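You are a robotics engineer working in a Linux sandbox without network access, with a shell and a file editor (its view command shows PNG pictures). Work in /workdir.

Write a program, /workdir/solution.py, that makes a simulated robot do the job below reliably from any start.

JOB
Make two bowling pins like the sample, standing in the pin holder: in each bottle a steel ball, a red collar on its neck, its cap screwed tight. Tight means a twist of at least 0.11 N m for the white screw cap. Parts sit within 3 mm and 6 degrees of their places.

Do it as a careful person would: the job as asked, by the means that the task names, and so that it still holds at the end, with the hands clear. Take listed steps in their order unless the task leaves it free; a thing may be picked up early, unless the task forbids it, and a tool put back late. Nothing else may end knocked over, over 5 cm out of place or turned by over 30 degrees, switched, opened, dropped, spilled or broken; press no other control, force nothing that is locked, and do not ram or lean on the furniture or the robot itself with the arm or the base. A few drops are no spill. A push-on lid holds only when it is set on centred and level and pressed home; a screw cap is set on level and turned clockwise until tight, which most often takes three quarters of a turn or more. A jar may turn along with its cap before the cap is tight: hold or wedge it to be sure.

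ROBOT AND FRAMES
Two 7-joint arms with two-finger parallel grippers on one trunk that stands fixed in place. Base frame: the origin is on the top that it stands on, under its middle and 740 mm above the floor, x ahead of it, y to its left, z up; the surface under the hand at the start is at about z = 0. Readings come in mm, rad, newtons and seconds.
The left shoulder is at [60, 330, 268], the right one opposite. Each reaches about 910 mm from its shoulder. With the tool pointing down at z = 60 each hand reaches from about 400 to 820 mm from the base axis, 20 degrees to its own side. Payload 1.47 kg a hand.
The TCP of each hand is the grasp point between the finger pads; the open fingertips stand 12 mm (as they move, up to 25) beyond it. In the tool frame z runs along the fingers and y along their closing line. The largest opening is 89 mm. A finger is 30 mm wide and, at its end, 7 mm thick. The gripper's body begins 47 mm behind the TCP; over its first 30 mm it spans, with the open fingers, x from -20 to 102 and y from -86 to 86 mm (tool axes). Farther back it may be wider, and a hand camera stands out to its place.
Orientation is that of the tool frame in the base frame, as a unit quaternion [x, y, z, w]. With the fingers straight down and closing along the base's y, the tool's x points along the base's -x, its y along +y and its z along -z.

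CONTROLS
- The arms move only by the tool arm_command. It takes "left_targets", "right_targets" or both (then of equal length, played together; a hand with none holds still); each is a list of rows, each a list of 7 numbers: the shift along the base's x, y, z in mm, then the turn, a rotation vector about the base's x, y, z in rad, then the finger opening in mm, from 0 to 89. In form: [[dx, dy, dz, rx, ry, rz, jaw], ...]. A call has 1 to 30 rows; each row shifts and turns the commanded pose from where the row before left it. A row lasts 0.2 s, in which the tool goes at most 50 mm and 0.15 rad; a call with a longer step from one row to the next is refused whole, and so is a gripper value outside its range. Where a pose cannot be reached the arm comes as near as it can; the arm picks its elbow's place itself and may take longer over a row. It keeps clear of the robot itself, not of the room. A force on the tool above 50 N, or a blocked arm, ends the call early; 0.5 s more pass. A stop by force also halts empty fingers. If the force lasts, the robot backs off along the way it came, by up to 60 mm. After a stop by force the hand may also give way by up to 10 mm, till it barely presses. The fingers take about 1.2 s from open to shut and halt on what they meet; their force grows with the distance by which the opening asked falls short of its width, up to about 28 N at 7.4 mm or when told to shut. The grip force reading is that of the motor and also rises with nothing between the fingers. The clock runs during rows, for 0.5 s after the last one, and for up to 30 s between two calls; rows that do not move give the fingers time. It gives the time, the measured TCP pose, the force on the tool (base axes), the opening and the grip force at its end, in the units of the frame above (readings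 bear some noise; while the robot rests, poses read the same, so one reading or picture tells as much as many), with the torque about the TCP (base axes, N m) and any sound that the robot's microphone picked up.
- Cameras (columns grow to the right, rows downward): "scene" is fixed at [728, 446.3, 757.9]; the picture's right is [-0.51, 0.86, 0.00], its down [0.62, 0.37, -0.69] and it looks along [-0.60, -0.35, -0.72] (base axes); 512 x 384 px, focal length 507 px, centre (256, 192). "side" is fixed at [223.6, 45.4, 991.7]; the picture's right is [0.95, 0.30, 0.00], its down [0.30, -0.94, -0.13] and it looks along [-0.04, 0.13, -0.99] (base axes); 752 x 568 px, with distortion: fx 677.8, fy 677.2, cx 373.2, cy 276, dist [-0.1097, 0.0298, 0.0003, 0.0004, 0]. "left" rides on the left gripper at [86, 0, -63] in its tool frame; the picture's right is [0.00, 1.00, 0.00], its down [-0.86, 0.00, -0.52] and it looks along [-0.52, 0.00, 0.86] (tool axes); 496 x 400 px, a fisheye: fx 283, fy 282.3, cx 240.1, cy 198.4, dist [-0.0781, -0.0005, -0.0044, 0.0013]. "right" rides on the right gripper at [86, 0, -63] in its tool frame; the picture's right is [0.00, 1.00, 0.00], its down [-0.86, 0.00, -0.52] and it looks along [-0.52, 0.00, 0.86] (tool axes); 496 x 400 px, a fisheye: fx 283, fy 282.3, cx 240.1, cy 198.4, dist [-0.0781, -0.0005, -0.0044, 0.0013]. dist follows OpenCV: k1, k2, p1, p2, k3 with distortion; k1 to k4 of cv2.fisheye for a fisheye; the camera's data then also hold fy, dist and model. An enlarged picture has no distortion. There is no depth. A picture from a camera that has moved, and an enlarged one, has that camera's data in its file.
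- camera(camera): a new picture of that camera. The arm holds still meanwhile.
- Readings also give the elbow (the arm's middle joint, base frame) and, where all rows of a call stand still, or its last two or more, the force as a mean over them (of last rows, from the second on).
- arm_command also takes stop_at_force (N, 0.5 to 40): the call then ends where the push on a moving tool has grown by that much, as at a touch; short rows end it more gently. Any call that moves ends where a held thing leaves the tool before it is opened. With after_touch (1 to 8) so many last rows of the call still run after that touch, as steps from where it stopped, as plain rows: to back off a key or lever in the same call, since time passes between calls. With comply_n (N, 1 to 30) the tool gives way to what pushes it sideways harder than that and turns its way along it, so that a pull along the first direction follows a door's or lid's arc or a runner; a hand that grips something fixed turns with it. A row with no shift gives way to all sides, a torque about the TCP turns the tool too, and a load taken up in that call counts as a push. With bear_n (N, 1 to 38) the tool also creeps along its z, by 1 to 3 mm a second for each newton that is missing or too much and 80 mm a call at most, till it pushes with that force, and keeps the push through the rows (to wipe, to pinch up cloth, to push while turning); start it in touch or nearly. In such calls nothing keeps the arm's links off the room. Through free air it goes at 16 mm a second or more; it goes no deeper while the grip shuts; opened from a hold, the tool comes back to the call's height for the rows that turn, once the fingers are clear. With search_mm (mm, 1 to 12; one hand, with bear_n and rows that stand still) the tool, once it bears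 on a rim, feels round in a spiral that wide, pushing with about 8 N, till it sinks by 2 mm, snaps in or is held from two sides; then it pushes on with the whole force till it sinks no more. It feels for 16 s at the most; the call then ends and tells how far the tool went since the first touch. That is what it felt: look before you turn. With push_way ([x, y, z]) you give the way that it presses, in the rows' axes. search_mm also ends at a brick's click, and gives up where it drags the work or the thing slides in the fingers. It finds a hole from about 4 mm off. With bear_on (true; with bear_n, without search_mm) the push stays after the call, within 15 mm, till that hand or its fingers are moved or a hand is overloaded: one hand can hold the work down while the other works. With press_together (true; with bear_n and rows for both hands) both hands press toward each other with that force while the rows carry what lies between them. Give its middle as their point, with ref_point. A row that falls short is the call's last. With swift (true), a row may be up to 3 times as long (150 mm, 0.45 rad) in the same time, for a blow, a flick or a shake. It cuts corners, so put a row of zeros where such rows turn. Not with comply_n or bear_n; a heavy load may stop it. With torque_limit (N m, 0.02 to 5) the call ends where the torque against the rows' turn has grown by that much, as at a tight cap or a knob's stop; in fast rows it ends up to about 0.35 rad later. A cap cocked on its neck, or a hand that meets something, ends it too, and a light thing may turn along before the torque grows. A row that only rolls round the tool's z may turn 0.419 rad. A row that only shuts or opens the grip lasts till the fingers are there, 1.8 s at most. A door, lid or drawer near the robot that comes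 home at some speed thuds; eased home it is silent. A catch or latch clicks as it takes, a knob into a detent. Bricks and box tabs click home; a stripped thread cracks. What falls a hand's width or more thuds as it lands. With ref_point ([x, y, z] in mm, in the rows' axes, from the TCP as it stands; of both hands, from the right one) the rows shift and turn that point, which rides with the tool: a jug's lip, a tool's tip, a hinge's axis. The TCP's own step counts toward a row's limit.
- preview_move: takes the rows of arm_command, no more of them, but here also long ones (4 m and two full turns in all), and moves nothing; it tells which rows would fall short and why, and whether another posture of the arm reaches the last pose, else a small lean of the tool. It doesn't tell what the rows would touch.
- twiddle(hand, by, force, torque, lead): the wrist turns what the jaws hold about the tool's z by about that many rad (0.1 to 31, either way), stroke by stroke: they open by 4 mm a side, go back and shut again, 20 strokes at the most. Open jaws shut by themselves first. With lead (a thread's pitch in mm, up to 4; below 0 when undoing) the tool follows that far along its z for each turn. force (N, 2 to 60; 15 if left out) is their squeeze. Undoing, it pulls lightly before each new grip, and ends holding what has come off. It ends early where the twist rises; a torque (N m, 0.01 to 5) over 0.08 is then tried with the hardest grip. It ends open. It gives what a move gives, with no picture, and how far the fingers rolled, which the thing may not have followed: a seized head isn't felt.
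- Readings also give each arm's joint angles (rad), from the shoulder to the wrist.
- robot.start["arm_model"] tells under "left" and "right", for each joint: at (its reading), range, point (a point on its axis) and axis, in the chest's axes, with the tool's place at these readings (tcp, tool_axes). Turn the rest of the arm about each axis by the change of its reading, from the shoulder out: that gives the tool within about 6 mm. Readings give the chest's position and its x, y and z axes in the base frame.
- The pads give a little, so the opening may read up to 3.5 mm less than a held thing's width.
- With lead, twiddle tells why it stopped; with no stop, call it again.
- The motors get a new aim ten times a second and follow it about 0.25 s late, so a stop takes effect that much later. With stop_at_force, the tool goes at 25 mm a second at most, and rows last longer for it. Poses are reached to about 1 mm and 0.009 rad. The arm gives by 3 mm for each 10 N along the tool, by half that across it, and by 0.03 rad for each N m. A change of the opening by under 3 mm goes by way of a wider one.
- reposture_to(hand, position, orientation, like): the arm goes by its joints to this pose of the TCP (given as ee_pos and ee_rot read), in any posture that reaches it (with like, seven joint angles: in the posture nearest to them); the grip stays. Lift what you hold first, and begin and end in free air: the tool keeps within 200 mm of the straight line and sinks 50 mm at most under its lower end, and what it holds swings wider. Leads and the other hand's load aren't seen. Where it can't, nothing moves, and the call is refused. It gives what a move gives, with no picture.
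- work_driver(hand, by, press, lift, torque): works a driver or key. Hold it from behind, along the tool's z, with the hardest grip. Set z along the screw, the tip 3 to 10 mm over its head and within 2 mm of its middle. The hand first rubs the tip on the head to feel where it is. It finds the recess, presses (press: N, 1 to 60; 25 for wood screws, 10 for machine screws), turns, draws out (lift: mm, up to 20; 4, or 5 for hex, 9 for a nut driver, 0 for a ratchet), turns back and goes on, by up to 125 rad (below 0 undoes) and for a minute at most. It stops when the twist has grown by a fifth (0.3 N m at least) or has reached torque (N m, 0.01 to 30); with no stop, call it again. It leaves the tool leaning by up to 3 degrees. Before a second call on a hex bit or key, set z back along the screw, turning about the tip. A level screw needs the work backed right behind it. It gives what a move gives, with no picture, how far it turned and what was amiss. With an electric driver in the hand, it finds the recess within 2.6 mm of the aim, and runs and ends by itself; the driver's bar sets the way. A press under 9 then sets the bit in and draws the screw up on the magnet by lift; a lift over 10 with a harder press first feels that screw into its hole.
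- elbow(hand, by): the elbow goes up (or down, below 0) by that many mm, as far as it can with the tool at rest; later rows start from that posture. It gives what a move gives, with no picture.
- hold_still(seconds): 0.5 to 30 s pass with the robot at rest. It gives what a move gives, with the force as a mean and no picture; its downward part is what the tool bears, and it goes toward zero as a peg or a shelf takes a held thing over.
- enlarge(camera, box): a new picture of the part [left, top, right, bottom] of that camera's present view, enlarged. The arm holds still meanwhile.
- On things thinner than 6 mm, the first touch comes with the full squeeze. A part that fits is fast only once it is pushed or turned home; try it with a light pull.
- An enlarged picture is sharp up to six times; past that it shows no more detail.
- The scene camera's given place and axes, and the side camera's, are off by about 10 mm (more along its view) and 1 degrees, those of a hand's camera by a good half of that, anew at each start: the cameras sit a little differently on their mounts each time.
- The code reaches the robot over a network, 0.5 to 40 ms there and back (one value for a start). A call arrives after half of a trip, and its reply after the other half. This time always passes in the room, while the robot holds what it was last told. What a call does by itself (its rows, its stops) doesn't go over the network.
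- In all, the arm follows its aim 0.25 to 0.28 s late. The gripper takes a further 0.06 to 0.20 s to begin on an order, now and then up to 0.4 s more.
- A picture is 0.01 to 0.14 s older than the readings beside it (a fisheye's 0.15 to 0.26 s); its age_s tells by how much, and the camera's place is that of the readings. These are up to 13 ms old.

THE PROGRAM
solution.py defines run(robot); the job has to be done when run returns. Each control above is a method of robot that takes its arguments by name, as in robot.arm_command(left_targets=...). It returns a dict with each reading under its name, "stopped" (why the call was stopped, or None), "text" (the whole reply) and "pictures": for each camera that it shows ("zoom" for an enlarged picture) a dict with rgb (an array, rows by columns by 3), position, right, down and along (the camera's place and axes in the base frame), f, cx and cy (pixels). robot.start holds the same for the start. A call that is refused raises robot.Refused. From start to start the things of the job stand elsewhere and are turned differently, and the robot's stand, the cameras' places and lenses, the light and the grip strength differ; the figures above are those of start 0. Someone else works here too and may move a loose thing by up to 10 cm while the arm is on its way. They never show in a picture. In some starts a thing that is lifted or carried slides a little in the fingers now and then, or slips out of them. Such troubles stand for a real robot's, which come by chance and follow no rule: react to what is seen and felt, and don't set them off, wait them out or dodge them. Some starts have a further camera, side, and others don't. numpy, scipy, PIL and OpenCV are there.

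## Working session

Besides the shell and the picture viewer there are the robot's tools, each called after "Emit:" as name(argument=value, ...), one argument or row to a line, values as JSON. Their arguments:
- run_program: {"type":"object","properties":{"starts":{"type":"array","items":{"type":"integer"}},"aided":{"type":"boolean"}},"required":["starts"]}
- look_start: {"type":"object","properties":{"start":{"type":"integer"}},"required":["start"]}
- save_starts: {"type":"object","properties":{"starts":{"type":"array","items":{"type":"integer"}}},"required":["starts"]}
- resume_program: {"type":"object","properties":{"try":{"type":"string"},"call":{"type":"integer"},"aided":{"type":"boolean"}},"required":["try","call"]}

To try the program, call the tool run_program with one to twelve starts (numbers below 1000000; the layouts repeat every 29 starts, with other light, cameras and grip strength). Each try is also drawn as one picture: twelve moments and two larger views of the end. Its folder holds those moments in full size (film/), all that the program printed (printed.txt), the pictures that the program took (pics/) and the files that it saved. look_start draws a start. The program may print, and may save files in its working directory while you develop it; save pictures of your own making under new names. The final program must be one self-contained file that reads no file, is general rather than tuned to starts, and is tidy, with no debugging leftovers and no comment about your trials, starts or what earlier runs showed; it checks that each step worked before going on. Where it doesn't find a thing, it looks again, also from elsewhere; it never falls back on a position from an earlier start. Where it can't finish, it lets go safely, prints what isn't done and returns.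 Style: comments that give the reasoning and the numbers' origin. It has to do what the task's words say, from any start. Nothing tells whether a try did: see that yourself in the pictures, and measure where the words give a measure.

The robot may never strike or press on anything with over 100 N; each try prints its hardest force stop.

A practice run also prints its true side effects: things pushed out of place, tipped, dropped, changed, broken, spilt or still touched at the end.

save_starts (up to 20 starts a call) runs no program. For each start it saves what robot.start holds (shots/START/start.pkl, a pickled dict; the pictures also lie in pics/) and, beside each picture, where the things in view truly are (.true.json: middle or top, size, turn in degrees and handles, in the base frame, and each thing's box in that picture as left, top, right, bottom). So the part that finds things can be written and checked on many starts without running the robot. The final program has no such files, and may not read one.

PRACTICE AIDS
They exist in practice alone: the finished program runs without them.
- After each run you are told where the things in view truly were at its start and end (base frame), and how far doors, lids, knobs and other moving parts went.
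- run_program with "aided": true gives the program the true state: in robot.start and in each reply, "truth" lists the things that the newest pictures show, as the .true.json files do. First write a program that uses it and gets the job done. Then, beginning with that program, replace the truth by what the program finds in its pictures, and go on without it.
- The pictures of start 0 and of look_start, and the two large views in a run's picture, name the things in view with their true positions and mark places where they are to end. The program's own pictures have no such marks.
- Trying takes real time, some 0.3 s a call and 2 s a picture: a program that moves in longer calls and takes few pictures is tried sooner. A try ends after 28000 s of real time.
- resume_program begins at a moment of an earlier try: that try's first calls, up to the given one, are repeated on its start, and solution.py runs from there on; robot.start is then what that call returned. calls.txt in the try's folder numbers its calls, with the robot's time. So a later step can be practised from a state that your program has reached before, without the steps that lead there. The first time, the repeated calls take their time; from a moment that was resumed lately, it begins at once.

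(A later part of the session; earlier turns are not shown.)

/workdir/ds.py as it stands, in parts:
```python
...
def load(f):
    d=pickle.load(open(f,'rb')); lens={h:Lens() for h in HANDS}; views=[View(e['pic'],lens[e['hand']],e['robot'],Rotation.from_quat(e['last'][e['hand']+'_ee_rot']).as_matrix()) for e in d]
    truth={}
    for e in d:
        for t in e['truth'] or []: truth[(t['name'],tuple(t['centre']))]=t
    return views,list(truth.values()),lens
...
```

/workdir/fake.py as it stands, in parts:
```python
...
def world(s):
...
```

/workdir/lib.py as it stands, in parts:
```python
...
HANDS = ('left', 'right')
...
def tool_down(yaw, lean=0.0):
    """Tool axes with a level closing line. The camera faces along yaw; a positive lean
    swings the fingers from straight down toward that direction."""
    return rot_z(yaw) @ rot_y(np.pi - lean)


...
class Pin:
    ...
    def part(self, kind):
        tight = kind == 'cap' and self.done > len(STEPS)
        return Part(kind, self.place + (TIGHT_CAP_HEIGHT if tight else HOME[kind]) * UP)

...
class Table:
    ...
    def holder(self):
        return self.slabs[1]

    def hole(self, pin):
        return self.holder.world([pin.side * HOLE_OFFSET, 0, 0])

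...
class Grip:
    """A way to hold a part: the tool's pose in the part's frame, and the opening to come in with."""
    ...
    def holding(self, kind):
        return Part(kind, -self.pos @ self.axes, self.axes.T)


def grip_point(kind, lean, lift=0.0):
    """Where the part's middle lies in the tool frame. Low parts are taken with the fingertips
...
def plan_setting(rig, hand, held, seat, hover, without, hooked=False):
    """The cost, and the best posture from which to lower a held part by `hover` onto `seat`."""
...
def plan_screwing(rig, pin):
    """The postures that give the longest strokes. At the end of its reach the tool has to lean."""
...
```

```bash
cd /workdir; cat > t41.py <<'EOF'
from ds import *
ok=pickle.load(open('/tmp/ok.pkl','rb'))
H=[o for o in ok if o[6]<41 and (abs(o[6]-16)<2 or abs(o[6]-30.5)<1.5 or 35<o[6])]
print(len(H),sum(o[0]=='left' for o in H)); print(np.percentile([o[1] for o in H],[0,5,50,95,100],axis=0).round())
for o in H:
    if o[0]=='left' and (o[1][5]>560 or o[1][7]>44 or min(o[3][0],o[4][0])<-1.8): print('w%.0f'%o[6],o[1].round(),o[3].round(1),o[4].round(1),'%.2f'%o[2])
EOF
python3 t41.py; grep -n -A12 "#195" runs/038_start86/log.txt | cut -c1-150 | head -8; python3 - <<'EOF'
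import pickle
R=pickle.load(open('/workdir/runs/038_start86/readings.pkl','rb'))
print([r['text'] for r in R if r['n']==186][0][-700:])
EOF
```

```text
550 302
[[  0.   0.  33. 138.  24. -20. -93.   0.   0.]
 [  1.   0.  73. 198. 123.  67. -74.   0.   0.]
 [ 12.   0. 131. 345. 260. 246.  27.  15.   1.]
 [ 90.  10. 131. 576. 369. 637. 133.  45.   3.]
 [247.  85. 131. 723. 599. 656. 283.  76.   5.]]
w36 [ 46.   0.  89. 267. 317. 637. -47.  14.   2.] [-2.5  0.1  1.8  1.9 -0.   1.2 -2.5] [-0.3 -0.6 -0.   2.9 -0.   0.8 -2.4] 0.02
w36 [ 34.   0. 131. 257. 232. 637.  70.  30.   3.] [-2.5  0.1  1.8  1.9 -0.   1.3 -2.5] [-1.1 -0.1  0.1  2.5  0.2  1.2  0.3] 0.01
w37 [ 61.   0. 105. 210. 222. 616. -51.  30.   2.] [ 0.3 -0.6 -0.3  2.7  0.   1.3 -2.6] [-1.4 -0.1  0.1  2.5  0.6  1.  -2.4] 0.09
w37 [ 30.   0. 131. 335. 199. 656.  58.  30.   2.] [-1.3 -0.1 -0.1  2.4  0.5  1.2 -2.4] [-2.7  0.   2.   1.9  0.   1.2 -2.4] 0.17
w37 [  0.   0. 131. 475. 423. 637.  83.   3.   0.] [-2.5  0.1  1.8  1.9 -0.   1.2 -2.4] [-2.7  0.   2.   1.9  0.   1.2 -2.4] 0.16
w37 [ 77.  76. 117. 255. 310. 636. -33.  19.   2.] [-2.5  0.1  1.9  1.9 -0.   1.2 -2.3] [-1.  -1.   0.5  2.5  0.4  1.5 -2.3] 0.09
w37 [ 23.   0. 127. 276. 260. 609.  15.  15.   1.] [-1.2 -0.9  0.5  2.5  0.1  1.3  1.1] [-1.  -0.1 -0.   2.4  0.1  1.   0.3] 0.01
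w16 [ 52.   0.  35. 162. 220. 608. -37.  17.   1.] [-1.  -0.1 -0.   2.4  0.1  1.   0.3] [-1.1 -1.2  0.5  2.8  0.5  1.7  0.1] 0.05
w37 [152.  22.  71. 160. 147. 465. 136.  49.   2.] [ 0.6  0.8 -1.6  2.6  0.5  1.6  2.6] [0.6 0.1 0.  1.7 0.  1.3 2.6] 0.03
w37 [ 43.   0.  90. 175. 219. 257. -27.  45.   1.] [ 0.6  0.1 -0.   1.7 -0.   1.3  2.6] [ 0.6 -0.5  0.3  2.7 -0.3  1.6  2.6] 0.04
w37 [ 17.   0.  89. 174. 219. 343. -34.  45.   2.] [ 0.6 -0.5  0.4  2.7 -0.3  1.6  2.6] [-1.  -0.2  1.2  2.3 -0.1  1.4  2.6] 0.03
w37 [ 11.   0. 131. 308. 368. 477.  48.  34.   1.] [-0.9 -0.4  1.   1.9 -0.1  1.8  2.3] [-1.8 -0.2  1.5  1.9 -0.1  1.6  2.4] 0.02
w37 [ 19.  10. 131. 396. 423. 637.  87.  22.   1.] [-1.8 -0.2  1.5  1.9 -0.1  1.5  2.4] [-2.7  0.   2.   1.9  0.   1.2  2.6] 0.01
w37 [ 18.   0. 131. 417. 423. 637.  87.  13.   1.] [-2.7  0.1  2.   1.9 -0.   1.2  2.6] [-1.8 -0.2  1.5  2.   0.1  1.4  2.6] 0.03
w37 [ 15.   0. 131. 362. 406. 422.  40.  16.   1.] [-1.8 -0.2  1.5  2.   0.1  1.4  2.6] [-0.9 -0.4  1.   2.   0.2  1.6  2.7] 0.02
w37 [ 56.   0. 119. 242. 302. 381. -54.  45.   1.] [ 1.  -1.2 -0.7  2.4 -0.6  1.8 -2. ] [ 0.3  0.2 -0.   2.3  0.6  1.3 -2.7] 0.01
w30 [118.   0. 131. 315. 271. 637.  24.  23.   3.] [ 0.7 -0.3 -0.   2.5  0.4  1.1 -2.2] [-2.7  0.   2.   1.9  0.   1.2 -2.2] 0.16
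w30 [  0.   0. 131. 475. 423. 637.  83.   3.   0.] [-2.5  0.1  1.9  1.9 -0.   1.3 -2.2] [-2.7  0.   2.   1.9  0.   1.2 -2.2] 0.16
w30 [  0.   0. 131. 475. 423. 637.  82.   3.   0.] [-2.5  0.1  1.9  1.9 -0.   1.3 -2.2] [-2.7  0.   2.   1.9  0.   1.2 -2.2] 0.16
w30 [  0.   0. 131. 475. 423. 637.  82.   3.   0.] [-2.5  0.1  1.9  1.9 -0.   1.2 -2.1] [-2.7  0.   2.   1.9  0.   1.2 -2.1] 0.16
w30 [  1.   0. 131. 475. 423. 637.  81.   3.   0.] [-2.5  0.1  1.9  1.9 -0.   1.2 -2.1] [-2.7  0.   2.   1.9  0.   1.2 -2.1] 0.16
w30 [ 78.  76. 118. 255. 310. 637. -33.  20.   2.] [-2.5  0.1  1.9  1.9 -0.   1.2 -2.1] [-1.  -1.   0.5  2.5  0.4  1.5 -2.3] 0.09
w30 [ 87.  84. 127. 276. 260. 637.  15.  23.   2.] [-1.2 -0.9  0.5  2.5  0.1  1.3  1.1] [-2.7  0.   2.   1.9  0.   1.2  1.1] 0.13
w40 [ 16.  10. 131. 357. 369. 151. 207.  49.   2.] [0.4 0.4 0.  1.8 0.1 1.1 0.5] [-0.1  0.5  0.5  1.9  0.1  1.6 -1. ] 0.02
w40 [ 12.   0. 129. 256. 282. 202. 242.  75.   2.] [-0.1  0.5  0.5  1.9  0.1  1.6 -1.1] [-0.6  0.6  1.   2.   0.1  2.  -2.6] 0.01
w40 [  2.   0. 129. 256. 282. 203. 244.  75.   0.] [-0.6  0.6  1.   2.   0.1  2.  -2.6] [-0.5  0.8  0.9  2.  -0.   1.8 -2.6] 0.01
w36 [ 78.   0.  79. 169. 205. 637. -52.  45.   3.] [-2.5  0.1  1.8  1.9 -0.   1.2 -1.6] [ 0.9 -0.7 -1.5  2.6 -0.4  1.5 -2.5] 0.00
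w40 [ 16.  11. 131. 350. 371. 170. 208.  49.   1.] [0.4 0.4 0.  1.9 0.1 1.2 0.3] [-0.1  0.5  0.5  1.9  0.1  1.6 -1.1] 0.01
w40 [ 12.   0. 129. 256. 283. 204. 243.  75.   1.] [-0.1  0.5  0.5  1.9  0.1  1.6 -1.2] [-0.6  0.6  1.   2.   0.1  2.  -2.6] 0.01
w40 [  2.   0. 129. 256. 283. 204. 244.  75.   0.] [-0.6  0.6  1.   2.   0.1  2.  -2.6] [-0.5  0.8  0.9  2.  -0.   1.8 -2.6] 0.01
w36 [  1.   0. 117. 310. 343. 205. 283.  75.   0.] [-0.4  0.9  0.8  1.7 -0.   2.  -2.5] [-0.5  0.8  0.9  1.7  0.   2.1 -2.5] 0.00
w36 [ 45.  10.  95. 271. 325. 349. -34.  75.   1.] [-0.5  0.8  0.9  1.7  0.   2.1 -2.5] [-0.1 -0.5  0.   2.8  0.   0.8 -2.5] 0.00
w30 [ 93.   0. 131. 318. 319. 637.  40.  23.   3.] [ 0.5 -0.3 -0.1  2.5  0.3  1.2 -2.4] [-2.7  0.   2.   1.9  0.   1.2 -2.4] 0.17
w30 [  0.   0. 131. 475. 423. 637.  83.   3.   0.] [-2.5  0.1  1.8  1.9 -0.   1.3 -2.3] [-2.7  0.   2.   1.9  0.   1.2 -2.3] 0.17
w30 [ 75.  73. 118. 255. 310. 636. -33.  19.   2.] [-2.5  0.1  1.8  1.9 -0.   1.3 -2.3] [-1.  -1.   0.5  2.5  0.4  1.5 -2.3] 0.09
w30 [138.   0. 131. 318. 242. 637.  39.  23.   4.] [ 1.1 -0.3  0.   2.5 -0.3  1.2  2.4] [-2.7  0.   2.   1.9  0.   1.2  2.4] 0.13
w30 [ 77.  61. 128. 272. 320. 636. -45.  21.   2.] [-2.6  0.1  1.9  1.9 -0.   1.3  2.4] [-0.7 -0.7  0.8  2.3  0.3  1.7  2.5] 0.01
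w30 [ 93.   0. 131. 317. 317. 637.  39.  23.   3.] [ 0.5 -0.3 -0.1  2.5  0.3  1.2 -2.4] [-2.7  0.   2.   1.9  0.   1.2 -2.4] 0.16
w30 [  0.   0. 131. 475. 423. 637.  83.   3.   0.] [-2.5  0.1  1.8  1.9 -0.   1.3 -2.3] [-2.7  0.   2.   1.9  0.   1.2 -2.3] 0.16
w30 [ 48.  43. 131. 313. 340. 637.  -8.  16.   2.] [-2.5  0.1  1.8  1.9 -0.   1.3 -2.3] [-0.4 -0.4 -0.   2.3 -0.1  1.4 -0.4] 0.01
w30 [ 93.   0. 131. 317. 317. 637.  37.  23.   3.] [ 0.5 -0.3 -0.1  2.5  0.3  1.2 -2.4] [-2.7  0.   2.   1.9  0.   1.2 -2.4] 0.16
w30 [  0.   0. 131. 475. 423. 637.  83.   3.   0.] [-2.5  0.1  1.9  1.9 -0.   1.3 -2.3] [-2.7  0.   2.   1.9  0.   1.2 -2.3] 0.16
w30 [ 77.  75. 118. 255. 310. 637. -33.  19.   2.] [-2.5  0.1  1.9  1.9 -0.   1.3 -2.3] [-1.  -1.   0.5  2.5  0.4  1.5 -2.3] 0.10
w40 [ 17.  10. 131. 348. 325. 104. 188.  48.   2.] [0.5 0.3 0.  1.9 0.2 1.1 0.7] [-0.   0.4  0.5  2.   0.2  1.5 -0.9] 0.01
w40 [ 11.   0. 112. 247. 232. 152. 224.  75.   2.] [-0.   0.4  0.5  2.   0.2  1.5 -1. ] [-0.6  0.5  1.   2.1  0.2  1.9 -2.5] 0.01
w40 [  2.   0. 112. 247. 231. 152. 228.  75.   0.] [-0.6  0.5  1.   2.1  0.2  1.8 -2.5] [-0.5  0.7  0.9  2.2  0.1  1.7 -2.5] 0.01
w30 [ 92.   0. 131. 319. 320. 637.  38.  23.   3.] [ 0.4 -0.3  0.   2.5  0.3  1.2 -2.4] [-2.7  0.   2.   1.9  0.   1.2 -2.4] 0.15
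w30 [  0.   0. 131. 475. 423. 637.  83.   3.   0.] [-2.5  0.1  1.9  1.9 -0.   1.3 -2.4] [-2.7  0.   2.   1.9  0.   1.2 -2.4] 0.15
w30 [  0.   0. 131. 475. 423. 637.  82.   3.   0.] [-2.5  0.1  1.9  1.9 -0.   1.2 -2.3] [-2.7  0.   2.   1.9  0.   1.2 -2.3] 0.15
w30 [ 78.  77. 118. 255. 310. 636. -33.  20.   2.] [-2.5  0.1  1.9  1.9 -0.   1.2 -2.3] [-1.  -1.   0.5  2.5  0.4  1.5 -2.3] 0.09
w30 [ 86.  84. 128. 276. 259. 637.  17.  23.   2.] [-1.2 -0.9  0.5  2.5  0.1  1.3  1.1] [-2.7  0.   2.   1.9  0.   1.2  1.1] 0.11
w30 [128.   0. 131. 340. 276. 637.  74.  23.   4.] [ 0.8 -0.1 -0.1  2.3  0.3  1.3 -2.5] [-2.7  0.   2.   1.9  0.   1.2 -2.5] 0.15
w30 [  0.   0. 131. 475. 423. 637.  83.   3.   0.] [-2.6  0.1  1.9  1.9 -0.   1.3 -2.5] [-2.7  0.   2.   1.9  0.   1.2 -2.5] 0.15
w30 [ 77.  75. 118. 255. 310. 637. -33.  19.   2.] [-2.5  0.1  1.9  1.9 -0.   1.2 -2.5] [-1.  -1.   0.5  2.5  0.4  1.5 -2.3] 0.10
w30 [ 87.  85. 127. 276. 260. 637.  16.  24.   2.] [-1.2 -0.9  0.5  2.5  0.1  1.3  1.1] [-2.7  0.   2.   1.9  0.   1.2  1.1] 0.13
w30 [ 85.  82. 118. 276. 260. 637. -10.  19.   2.] [-2.6  0.1  1.9  1.9 -0.   1.2  1.1] [-1.2 -1.   0.3  2.6  0.3  1.2  0.1] 0.03
w30 [173.   0. 131. 337. 192. 637.  56.  23.   4.] [ 1.2 -0.1  0.1  2.4 -0.3  1.2  2.5] [-2.7  0.   2.   1.9  0.   1.2  2.5] 0.18
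w30 [  0.   0. 131. 475. 423. 637.  83.   3.   0.] [-2.5  0.1  1.8  1.9 -0.   1.3  2.5] [-2.7  0.   2.   1.9  0.   1.2  2.5] 0.18
w30 [ 79.  77. 120. 276. 260. 638.  -1.  21.   2.] [-2.5  0.1  1.8  1.9 -0.   1.3  2.5] [-1.2 -1.   0.4  2.6  0.2  1.3  0.6] 0.04
w30 [129.   0. 131. 339. 274. 637.  71.  23.   3.] [ 0.8 -0.1 -0.   2.3  0.3  1.3 -2.5] [-2.7  0.   2.   1.9  0.   1.2 -2.5] 0.16
w30 [  0.   0. 131. 475. 423. 637.  81.   3.   0.] [-2.5  0.1  1.9  1.9 -0.   1.2 -2.5] [-2.7  0.   2.   1.9  0.   1.2 -2.5] 0.16
w30 [ 77.  75. 118. 255. 310. 637. -33.  19.   2.] [-2.5  0.1  1.9  1.9 -0.   1.2 -2.5] [-1.  -1.   0.5  2.5  0.4  1.5 -2.3] 0.09
w30 [ 87.  84. 127. 276. 260. 637.  16.  23.   2.] [-1.2 -0.9  0.5  2.5  0.1  1.3  1.1] [-2.7  0.   2.   1.9  0.   1.2  1.1] 0.13
w16 [  1.   0.  37. 168. 215. 428.  20.  45.   0.] [-2.   0.8  1.6  2.6 -0.6  1.6 -2.5] [-1.6  0.8  1.4  2.2 -0.6  1.7 -2.6] 0.01
w16 [ 19.   7.  67. 145. 191. 428.  94.  64.   1.] [-1.6  0.8  1.4  2.2 -0.6  1.7 -2.6] [-1.   0.2  0.7  2.5 -0.1  1.7 -2.6] 0.04
w16 [  8.   0.  59. 138. 189. 392. -32.  63.   1.] [-1.   0.2  0.6  2.5 -0.1  1.7 -2.6] [-0.4 -0.5 -0.1  2.7  0.4  1.6 -2.7] 0.02
w36 [247.   3.  63. 165. 176. 548. -66.  48.   3.] [ 0.3 -0.6 -0.3  2.7 -0.   1.2 -2.6] [-0.2 -0.1 -0.2  2.7  2.9 -0.8 -0.5] 0.07
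w16 [121.   4.  66. 164. 176. 520.  -8.  50.   1.] [-0.1 -0.1 -0.3  2.7  2.9 -0.8 -0.5] [ 0.2 -0.4 -0.3  2.7  1.4  0.2 -1.4] 0.01
w16 [107.   0.  89. 235. 265. 354. -53.  51.   1.] [ 0.2 -0.4 -0.3  2.7  1.4  0.2 -1.3] [ 0.6 -0.7 -0.3  2.7  0.   1.2 -2.2] 0.01
w39 [ 17.  10. 131. 349. 369. 169. 204.  49.   1.] [ 0.4  0.4 -0.   1.9  0.1  1.2  0.3] [-0.1  0.5  0.5  1.9  0.1  1.6 -1.1] 0.01
w39 [ 13.   0. 129. 256. 283. 204. 241.  75.   1.] [-0.1  0.5  0.5  1.9  0.1  1.6 -1.2] [-0.6  0.6  1.   2.   0.1  2.  -2.6] 0.01
w39 [  2.   0. 129. 256. 283. 204. 244.  75.   0.] [-0.6  0.6  1.   2.   0.1  2.  -2.6] [-0.5  0.8  0.9  2.  -0.   1.8 -2.6] 0.01
w36 [ 28.  26. 126. 282. 333. 364.  32.  76.   1.] [-0.4  0.9  0.8  1.7 -0.1  2.  -2.5] [-0.3 -0.3  0.   2.6  0.2  1.  -2.6] 0.01
w40 [ 70.  36. 102. 312. 277. 107.  88.  75.   2.] [0.5 0.6 0.  1.6 0.1 1.2 0.5] [ 1.6  0.8 -0.9  1.6  0.1  2.2  2.5] 0.01
w40 [  1.   0. 102. 312. 277. 106.  90.  75.   0.] [ 1.6  0.8 -0.9  1.6  0.1  2.2  2.6] [ 1.6  1.  -0.8  1.7  0.2  2.1  2.6] 0.02
w36 [ 39.   0. 121. 283. 335. 637.  20.  18.   2.] [-2.6  0.1  1.9  1.9 -0.   1.3  2.6] [-0.2 -0.3  0.1  2.7 -0.2  1.   2.5] 0.02
w14 [ 42.   0. 111. 316. 371. 637.  29.   7.   3.] [-0.2 -0.3 -0.   2.8  0.   0.7  2.3] [-2.7  0.   2.   1.9  0.   1.2  2.3] 0.15
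w14 [  1.   0. 131. 475. 423. 637.  81.   3.   0.] [-2.6  0.1  1.9  1.9 -0.   1.2  2.4] [-2.7  0.   2.   1.9  0.   1.2  2.4] 0.15
w14 [ 61.  60. 131. 322. 285. 636. -24.  22.   2.] [-2.5  0.1  1.9  1.9 -0.   1.2  2.4] [-0.8 -0.6  0.1  2.4 -0.2  1.3  1.4] 0.01
w14 [ 34.   0. 131. 322. 285. 560. -37.  15.   1.] [-0.8 -0.6  0.1  2.4 -0.2  1.3  1.4] [ 0.1 -0.5  0.   2.4 -0.2  1.   0.6] 0.02
w36 [ 63.   0. 108. 300. 350. 408. -74.  67.   1.] [-0.3 -0.6  0.   2.6  0.   1.2  1.1] [ 0.4 -0.7 -0.3  2.6  1.3  0.   1.4] 0.03
w36 [  1.   1. 109. 453. 510. 391. -71.  67.   0.] [ 0.3 -0.7 -0.3  2.6  1.4  0.   1.4] [ 0.7 -0.4 -0.6  2.3  1.7  0.1  1. ] 0.01
w36 [ 59.   0. 131. 542. 599. 453.  23.  69.   2.] [ 0.7 -0.4 -0.6  2.3  1.7  0.1  1. ] [-1.  -0.2  0.7  2.1  0.8  0.7  1. ] 0.06
w36 [ 45.  15. 131. 475. 423. 637.  85.  44.   2.] [-1.  -0.1  0.6  2.1  0.8  0.6  1. ] [-2.7  0.   2.   1.9  0.   1.2  1. ] 0.16
w36 [  0.   0. 131. 475. 423. 637.  84.   3.   0.] [-2.5  0.1  1.8  1.9 -0.   1.3  1. ] [-2.7  0.   2.   1.9  0.   1.2  1. ] 0.17
w36 [  0.   0. 131. 475. 423. 637.  83.   3.   0.] [-2.5  0.1  1.8  1.9 -0.   1.3  1.1] [-2.7  0.   2.   1.9  0.   1.2  1.1] 0.17
w36 [  0.   0. 131. 475. 423. 637.  83.   3.   0.] [-2.5  0.1  1.8  1.9 -0.   1.3  1.1] [-2.7  0.   2.   1.9  0.   1.2  1.1] 0.16
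w36 [ 21.  21. 131. 441. 383. 637.  82.  11.   1.] [-2.5  0.1  1.8  1.9 -0.   1.2  1.1] [-1.9 -0.2  1.2  2.   0.   1.3  0.9] 0.07
w36 [  4.   0. 131. 386. 340. 631.  62.  15.   1.] [-1.9 -0.2  1.1  2.   0.   1.3  0.9] [-1.4 -0.5  0.5  2.   0.1  1.4  0.7] 0.02
w36 [  7.   0. 120. 276. 260. 595.  -1.  15.   1.] [-1.3 -0.5  0.5  2.   0.1  1.4  0.7] [-1.2 -1.   0.4  2.6  0.2  1.3  0.6] 0.03
w31 [164.   0.  93. 224.  30. 563. -58.  15.   2.] [-1.7 -0.5 -0.1  2.9  0.1  1.  -2.5] [ 0.6 -0.6  0.   2.6  0.   1.2 -1.9] 0.01
w31 [ 58.   0. 131. 271. 328. 578. -77.   8.   2.] [-0.6 -0.  -0.1  2.4  0.   0.7 -1.3] [ 1.3 -1.3 -0.7  2.4 -0.7  1.9 -1.3] 0.05
290: 513  317 #195    REFUSED reposture_to it found no way there; nothing moved [-2.7  0.1  2.   1.9  0.   1.2  1. ] from [ 0.7 -0.4 -0.6  2.3  1.7  0
291- 518  320 #196       rep l 0  [613.5, 452.7, 345.1] F [-0.5, 0.2, -0.3] Tz -0.01 -0.02 w 35.7 q7 1.03  
292- 523  323 #197       rep l 0  [423.3, 636.5, 286.1] F [-0.3, -0.5, 0.3] Tz 0.0 -0.02 w 35.7 q7 1.042  
293- 523  323 #197 survey -1
294- 524  324 #198       rep l 0  [423.1, 636.8, 285.8] F [1.0, -1.0, 0.4] Tz 0.0 -0.02 w 35.7 q7 1.058  
295- 529  326 #199       rep r 0  [204.9, -59.9, 289.7] F [0.5, -0.3, 0.4] Tz 0.01 -0.01 w 50.8 q7 -1.628  
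296- 536  329 #201       rep r 0  [225.0, 109.8, 290.4] F [0.4, -0.3, -0.1] Tz -0.01 -0.01 w 50.8 q7 0.084  
297- 543  331 #203       rep r 0  [305.4, 79.7, 279.5] F [0.0, -0.1, 0.1] Tz 0.03 -0.03 w 50.8 q7 1.335  
ft_ee_pos: [510.1, 380.7, 369.8]
left_ee_rot: [0.159, 0.817, -0.003, 0.555]
left_force: [0.7, 0.2, -0.4]
left_ft_torque: [0.02, -0.02, -0.01]
left_gripper_width: 35.7
left_gripper_force: 28.0
left_joint angles: [0.344, -0.677, -0.321, 2.625, 1.363, 0.021, 1.367]
left_elbow: [-71.5, 393.2, 530.5]
right_ee_pos: [416.9, -384.2, 330.3]
right_ee_rot: [0.996, 0.086, 0.001, 0.0]
right_force: [-0.7, -0.3, 0.0]
right_ft_torque: [-0.01, 0.02, -0.03]
right_gripper_width: 50.8
right_gripper_force: 0.1
right_joint angles: [-0.14, -0.401, -0.009, 2.142, -0.003, 1.4, -0.319]
right_elbow: [-6.1, -320.2, 559.8]
chest position: [0.0, -0.0, 267.9]
chest axes: [[1.0, 0.0, 0.0], [0.0, 1.0, 0.0], [0.0, 0.0, 1.0]]
```

```bash
cd /workdir; cat > t37.py <<'EOF'
from fake import *
for s in (28,12):
    t,rig=world(s); t.known=True; h=t.holder.pos.copy(); L=t.loose
    print([(p.kind,p.pos.round().tolist()) for p in L])
    for d,keep in (((0,0),None),((-6,6),None),((-15,15),None),((0,0),0),((0,0),1)):
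        t.holder.pos=h+[*d,0]; t.loose=[] if keep is None else [p for p in L if p.kind!='bottle']+[[p for p in L if p.kind=='bottle'][keep]]
        for pin in t.pins: pin.place=t.hole(pin); pin.done=4*(pin.side>0)
        t0=time.time(); p=plan_screwing(rig,t.pins[1])
        print(s,d,keep,p and (p.hand,p.lean,np.round(p.yaws,1),p.above.round(1),'hold',p.hold[1][:,2].round(2),p.beside.round(1)))
t,rig=world(28); t.known=True; t.loose=[]
for pin in t.pins: pin.place=t.hole(pin); pin.done=2
pin=t.pins[1]
for lean in (0,-15,-30,-45,15,30):
    lean=np.radians(lean); ax=tool_down(0,lean); held=Grip(-ax@grip_point('collar',lean),ax,lean,50,0).holding('collar')
    for hand in HANDS:
        r=plan_setting(rig,hand,held,pin.part('collar').pos,60,[pin],True); print(hand[0],round(np.degrees(lean)),r and (round(r[0],1),r[1].round(1)),end='; ')
    print()
EOF
python3 t37.py
```

```text
[('bottle', [380.0, 169.0, 56.0]), ('collar', [358.0, 485.0, 11.0]), ('bottle', [250.0, 103.0, 62.0]), ('collar', [314.0, 332.0, 11.0]), ('cap', [397.0, 580.0, 10.0]), ('cap', [74.0, 452.0, 10.0]), ('ball', [388.0, 404.0, 8.0]), ('ball', [113.0, 192.0, 8.0])]
28 (0, 0) None ('right', -0.25, array([4.1, 5.3]), array([ 1.3,  0.6, -0. ,  1.4,  0.1,  0.9, -0.3]), 'hold', array([-0.49, -0.85, -0.22]), array([ 1.4, -0.9, -2.1,  2.2, -0.1,  1.7, -2.4]))
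28 (-6, 6) None None
28 (-15, 15) None ('left', -0.25, array([5. , 5.8]), array([ 0.2, -0.4, -0.1,  2.5,  2.9, -1.2, -0.6]), 'hold', array([-0.85,  0.49, -0.22]), array([ 0.8,  1.2,  0.2,  1. ,  1.2,  1.5, -2.2]))
28 (0, 0) 0 ('right', -0.25, array([4.1, 5.3]), array([ 1.3,  0.6, -0. ,  1.4,  0.1,  0.9, -0.3]), 'hold', array([-0.49, -0.85, -0.22]), array([ 1.4, -0.9, -2.1,  2.2, -0.1,  1.7, -2.4]))
28 (0, 0) 1 ('right', -0.25, array([4.1, 5.3]), array([ 1.3,  0.6, -0. ,  1.4,  0.1,  0.9, -0.3]), 'hold', array([-0.49, -0.85, -0.22]), array([ 1.4, -0.9, -2.1,  2.2, -0.1,  1.7, -2.4]))
[('bottle', [117.0, 111.0, 56.0]), ('collar', [31.0, 464.0, 5.0]), ('bottle', [84.0, 216.0, 56.0]), ('collar', [113.0, 407.0, 5.0]), ('cap', [379.0, 388.0, 10.0]), ('cap', [326.0, 239.0, 16.0]), ('ball', [225.0, 475.0, 14.0]), ('ball', [258.0, 584.0, 8.0])]
12 (0, 0) None ('right', -0.25, array([4.1, 5.3]), array([ 1.3,  0.6, -0. ,  1.4,  0.1,  0.9, -0.3]), 'hold', array([-0.49, -0.85, -0.22]), array([ 1.4, -0.9, -2.1,  2.2, -0.1,  1.7, -2.4]))
12 (-6, 6) None None
12 (-15, 15) None ('left', -0.25, array([5. , 5.8]), array([ 0.2, -0.4, -0.1,  2.5,  2.9, -1.2, -0.6]), 'hold', array([-0.85,  0.49, -0.22]), array([ 0.8,  1.2,  0.2,  1. ,  1.2,  1.5, -2.2]))
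12 (0, 0) 0 ('right', -0.25, array([4.1, 5.3]), array([ 1.3,  0.6, -0. ,  1.4,  0.1,  0.9, -0.3]), 'hold', array([-0.49, -0.85, -0.22]), array([ 1.4, -0.9, -2.1,  2.2, -0.1,  1.7, -2.4]))
12 (0, 0) 1 ('right', -0.25, array([4.1, 5.3]), array([ 1.3,  0.6, -0. ,  1.4,  0.1,  0.9, -0.3]), 'hold', array([-0.49, -0.85, -0.22]), array([ 1.4, -0.9, -2.1,  2.2, -0.1,  1.7, -2.4]))
l 0 (3.5, array([ 1.1, -0.8, -0.7,  2.7,  2.6, -1.2,  1.9])); r 0 None; 
l -15 (3.2, array([ 1. , -1.8, -0.9,  2.8, -0.7,  2. , -1.3])); r -15 None; 
l -30 (3.1, array([ 1.7, -1.4, -0.9,  2.6, -0.8,  2.2, -2.8])); r -30 (0.7, array([ 1.3,  0.4,  0. ,  1.8,  0.3,  0.4, -0.5])); 
l -45 (1.1, array([-0.9, -0.5,  1.1,  2.5,  0.1,  1.6,  2.5])); r -45 (0.9, array([ 1. ,  0.8,  0.1,  1.1,  0.8,  1.3, -1.8])); 
l 15 (2.3, array([ 1.1, -1.4, -0.7,  2.8, -0.7,  1.9, -0.1])); r 15 None; 
l 30 (1.5, array([-1.3, -0.9,  0.6,  2.7,  0.5,  1.7,  0. ])); r 30 (1.1, array([1.1, 0.8, 0.1, 1. , 0.5, 1.2, 1.5])); 
```

```bash
cd /workdir && ls && wc -l src/*.py && cat build.py
```

```text
__pycache__
build.py
calib.pkl
dev.py
devpatch.py
domes.pkl
dry.py
dryall.sh
ds.py
dv.py
ed.py
exp1.py
fake.py
k0.py
kin.py
lg.sh
lib.py
map.pkl
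mont.py
pics
pr.sh
pv.py
runs
shots
show.py
solution.py
src
start0
sv.py
svc.pkl
t1.py
t10.py
t11.py
t12.py
t13.py
t14.py
t15.py
t16.py
t17.py
t18.py
t19.py
t2.py
t20.py
t21.py
t22.py
t23.py
t24.py
t25.py
t26.py
t27.py
t28.py
t29.py
t3.py
t30.py
t31.py
t32.py
t33.py
t34.py
t35.py
t36.py
t37.py
t38.py
t39.py
t4.py
t40.py
t41.py
t5.py
t6.py
t7.py
t8.py
t9.py
tr.py
v
vz.py
   52 src/a_head.py
  305 src/b_arm.py
  263 src/c_camera.py
  372 src/d_find.py
  167 src/e_rig.py
  217 src/f_plan.py
  395 src/g_job.py
 1771 total
import glob,sys
parts=sorted(glob.glob('/workdir/src/*.py'))
txt=''.join(open(p).read().rstrip()+'\n\n\n' for p in parts).rstrip()+'\n'
open('/workdir/lib.py','w').write(txt)
if len(sys.argv)>1: open('/workdir/solution.py','w').write(txt+(open('/workdir/devpatch.py').read() if sys.argv[1]=='dev' else ''))
print(len(txt.split('\n')),'lines')
```

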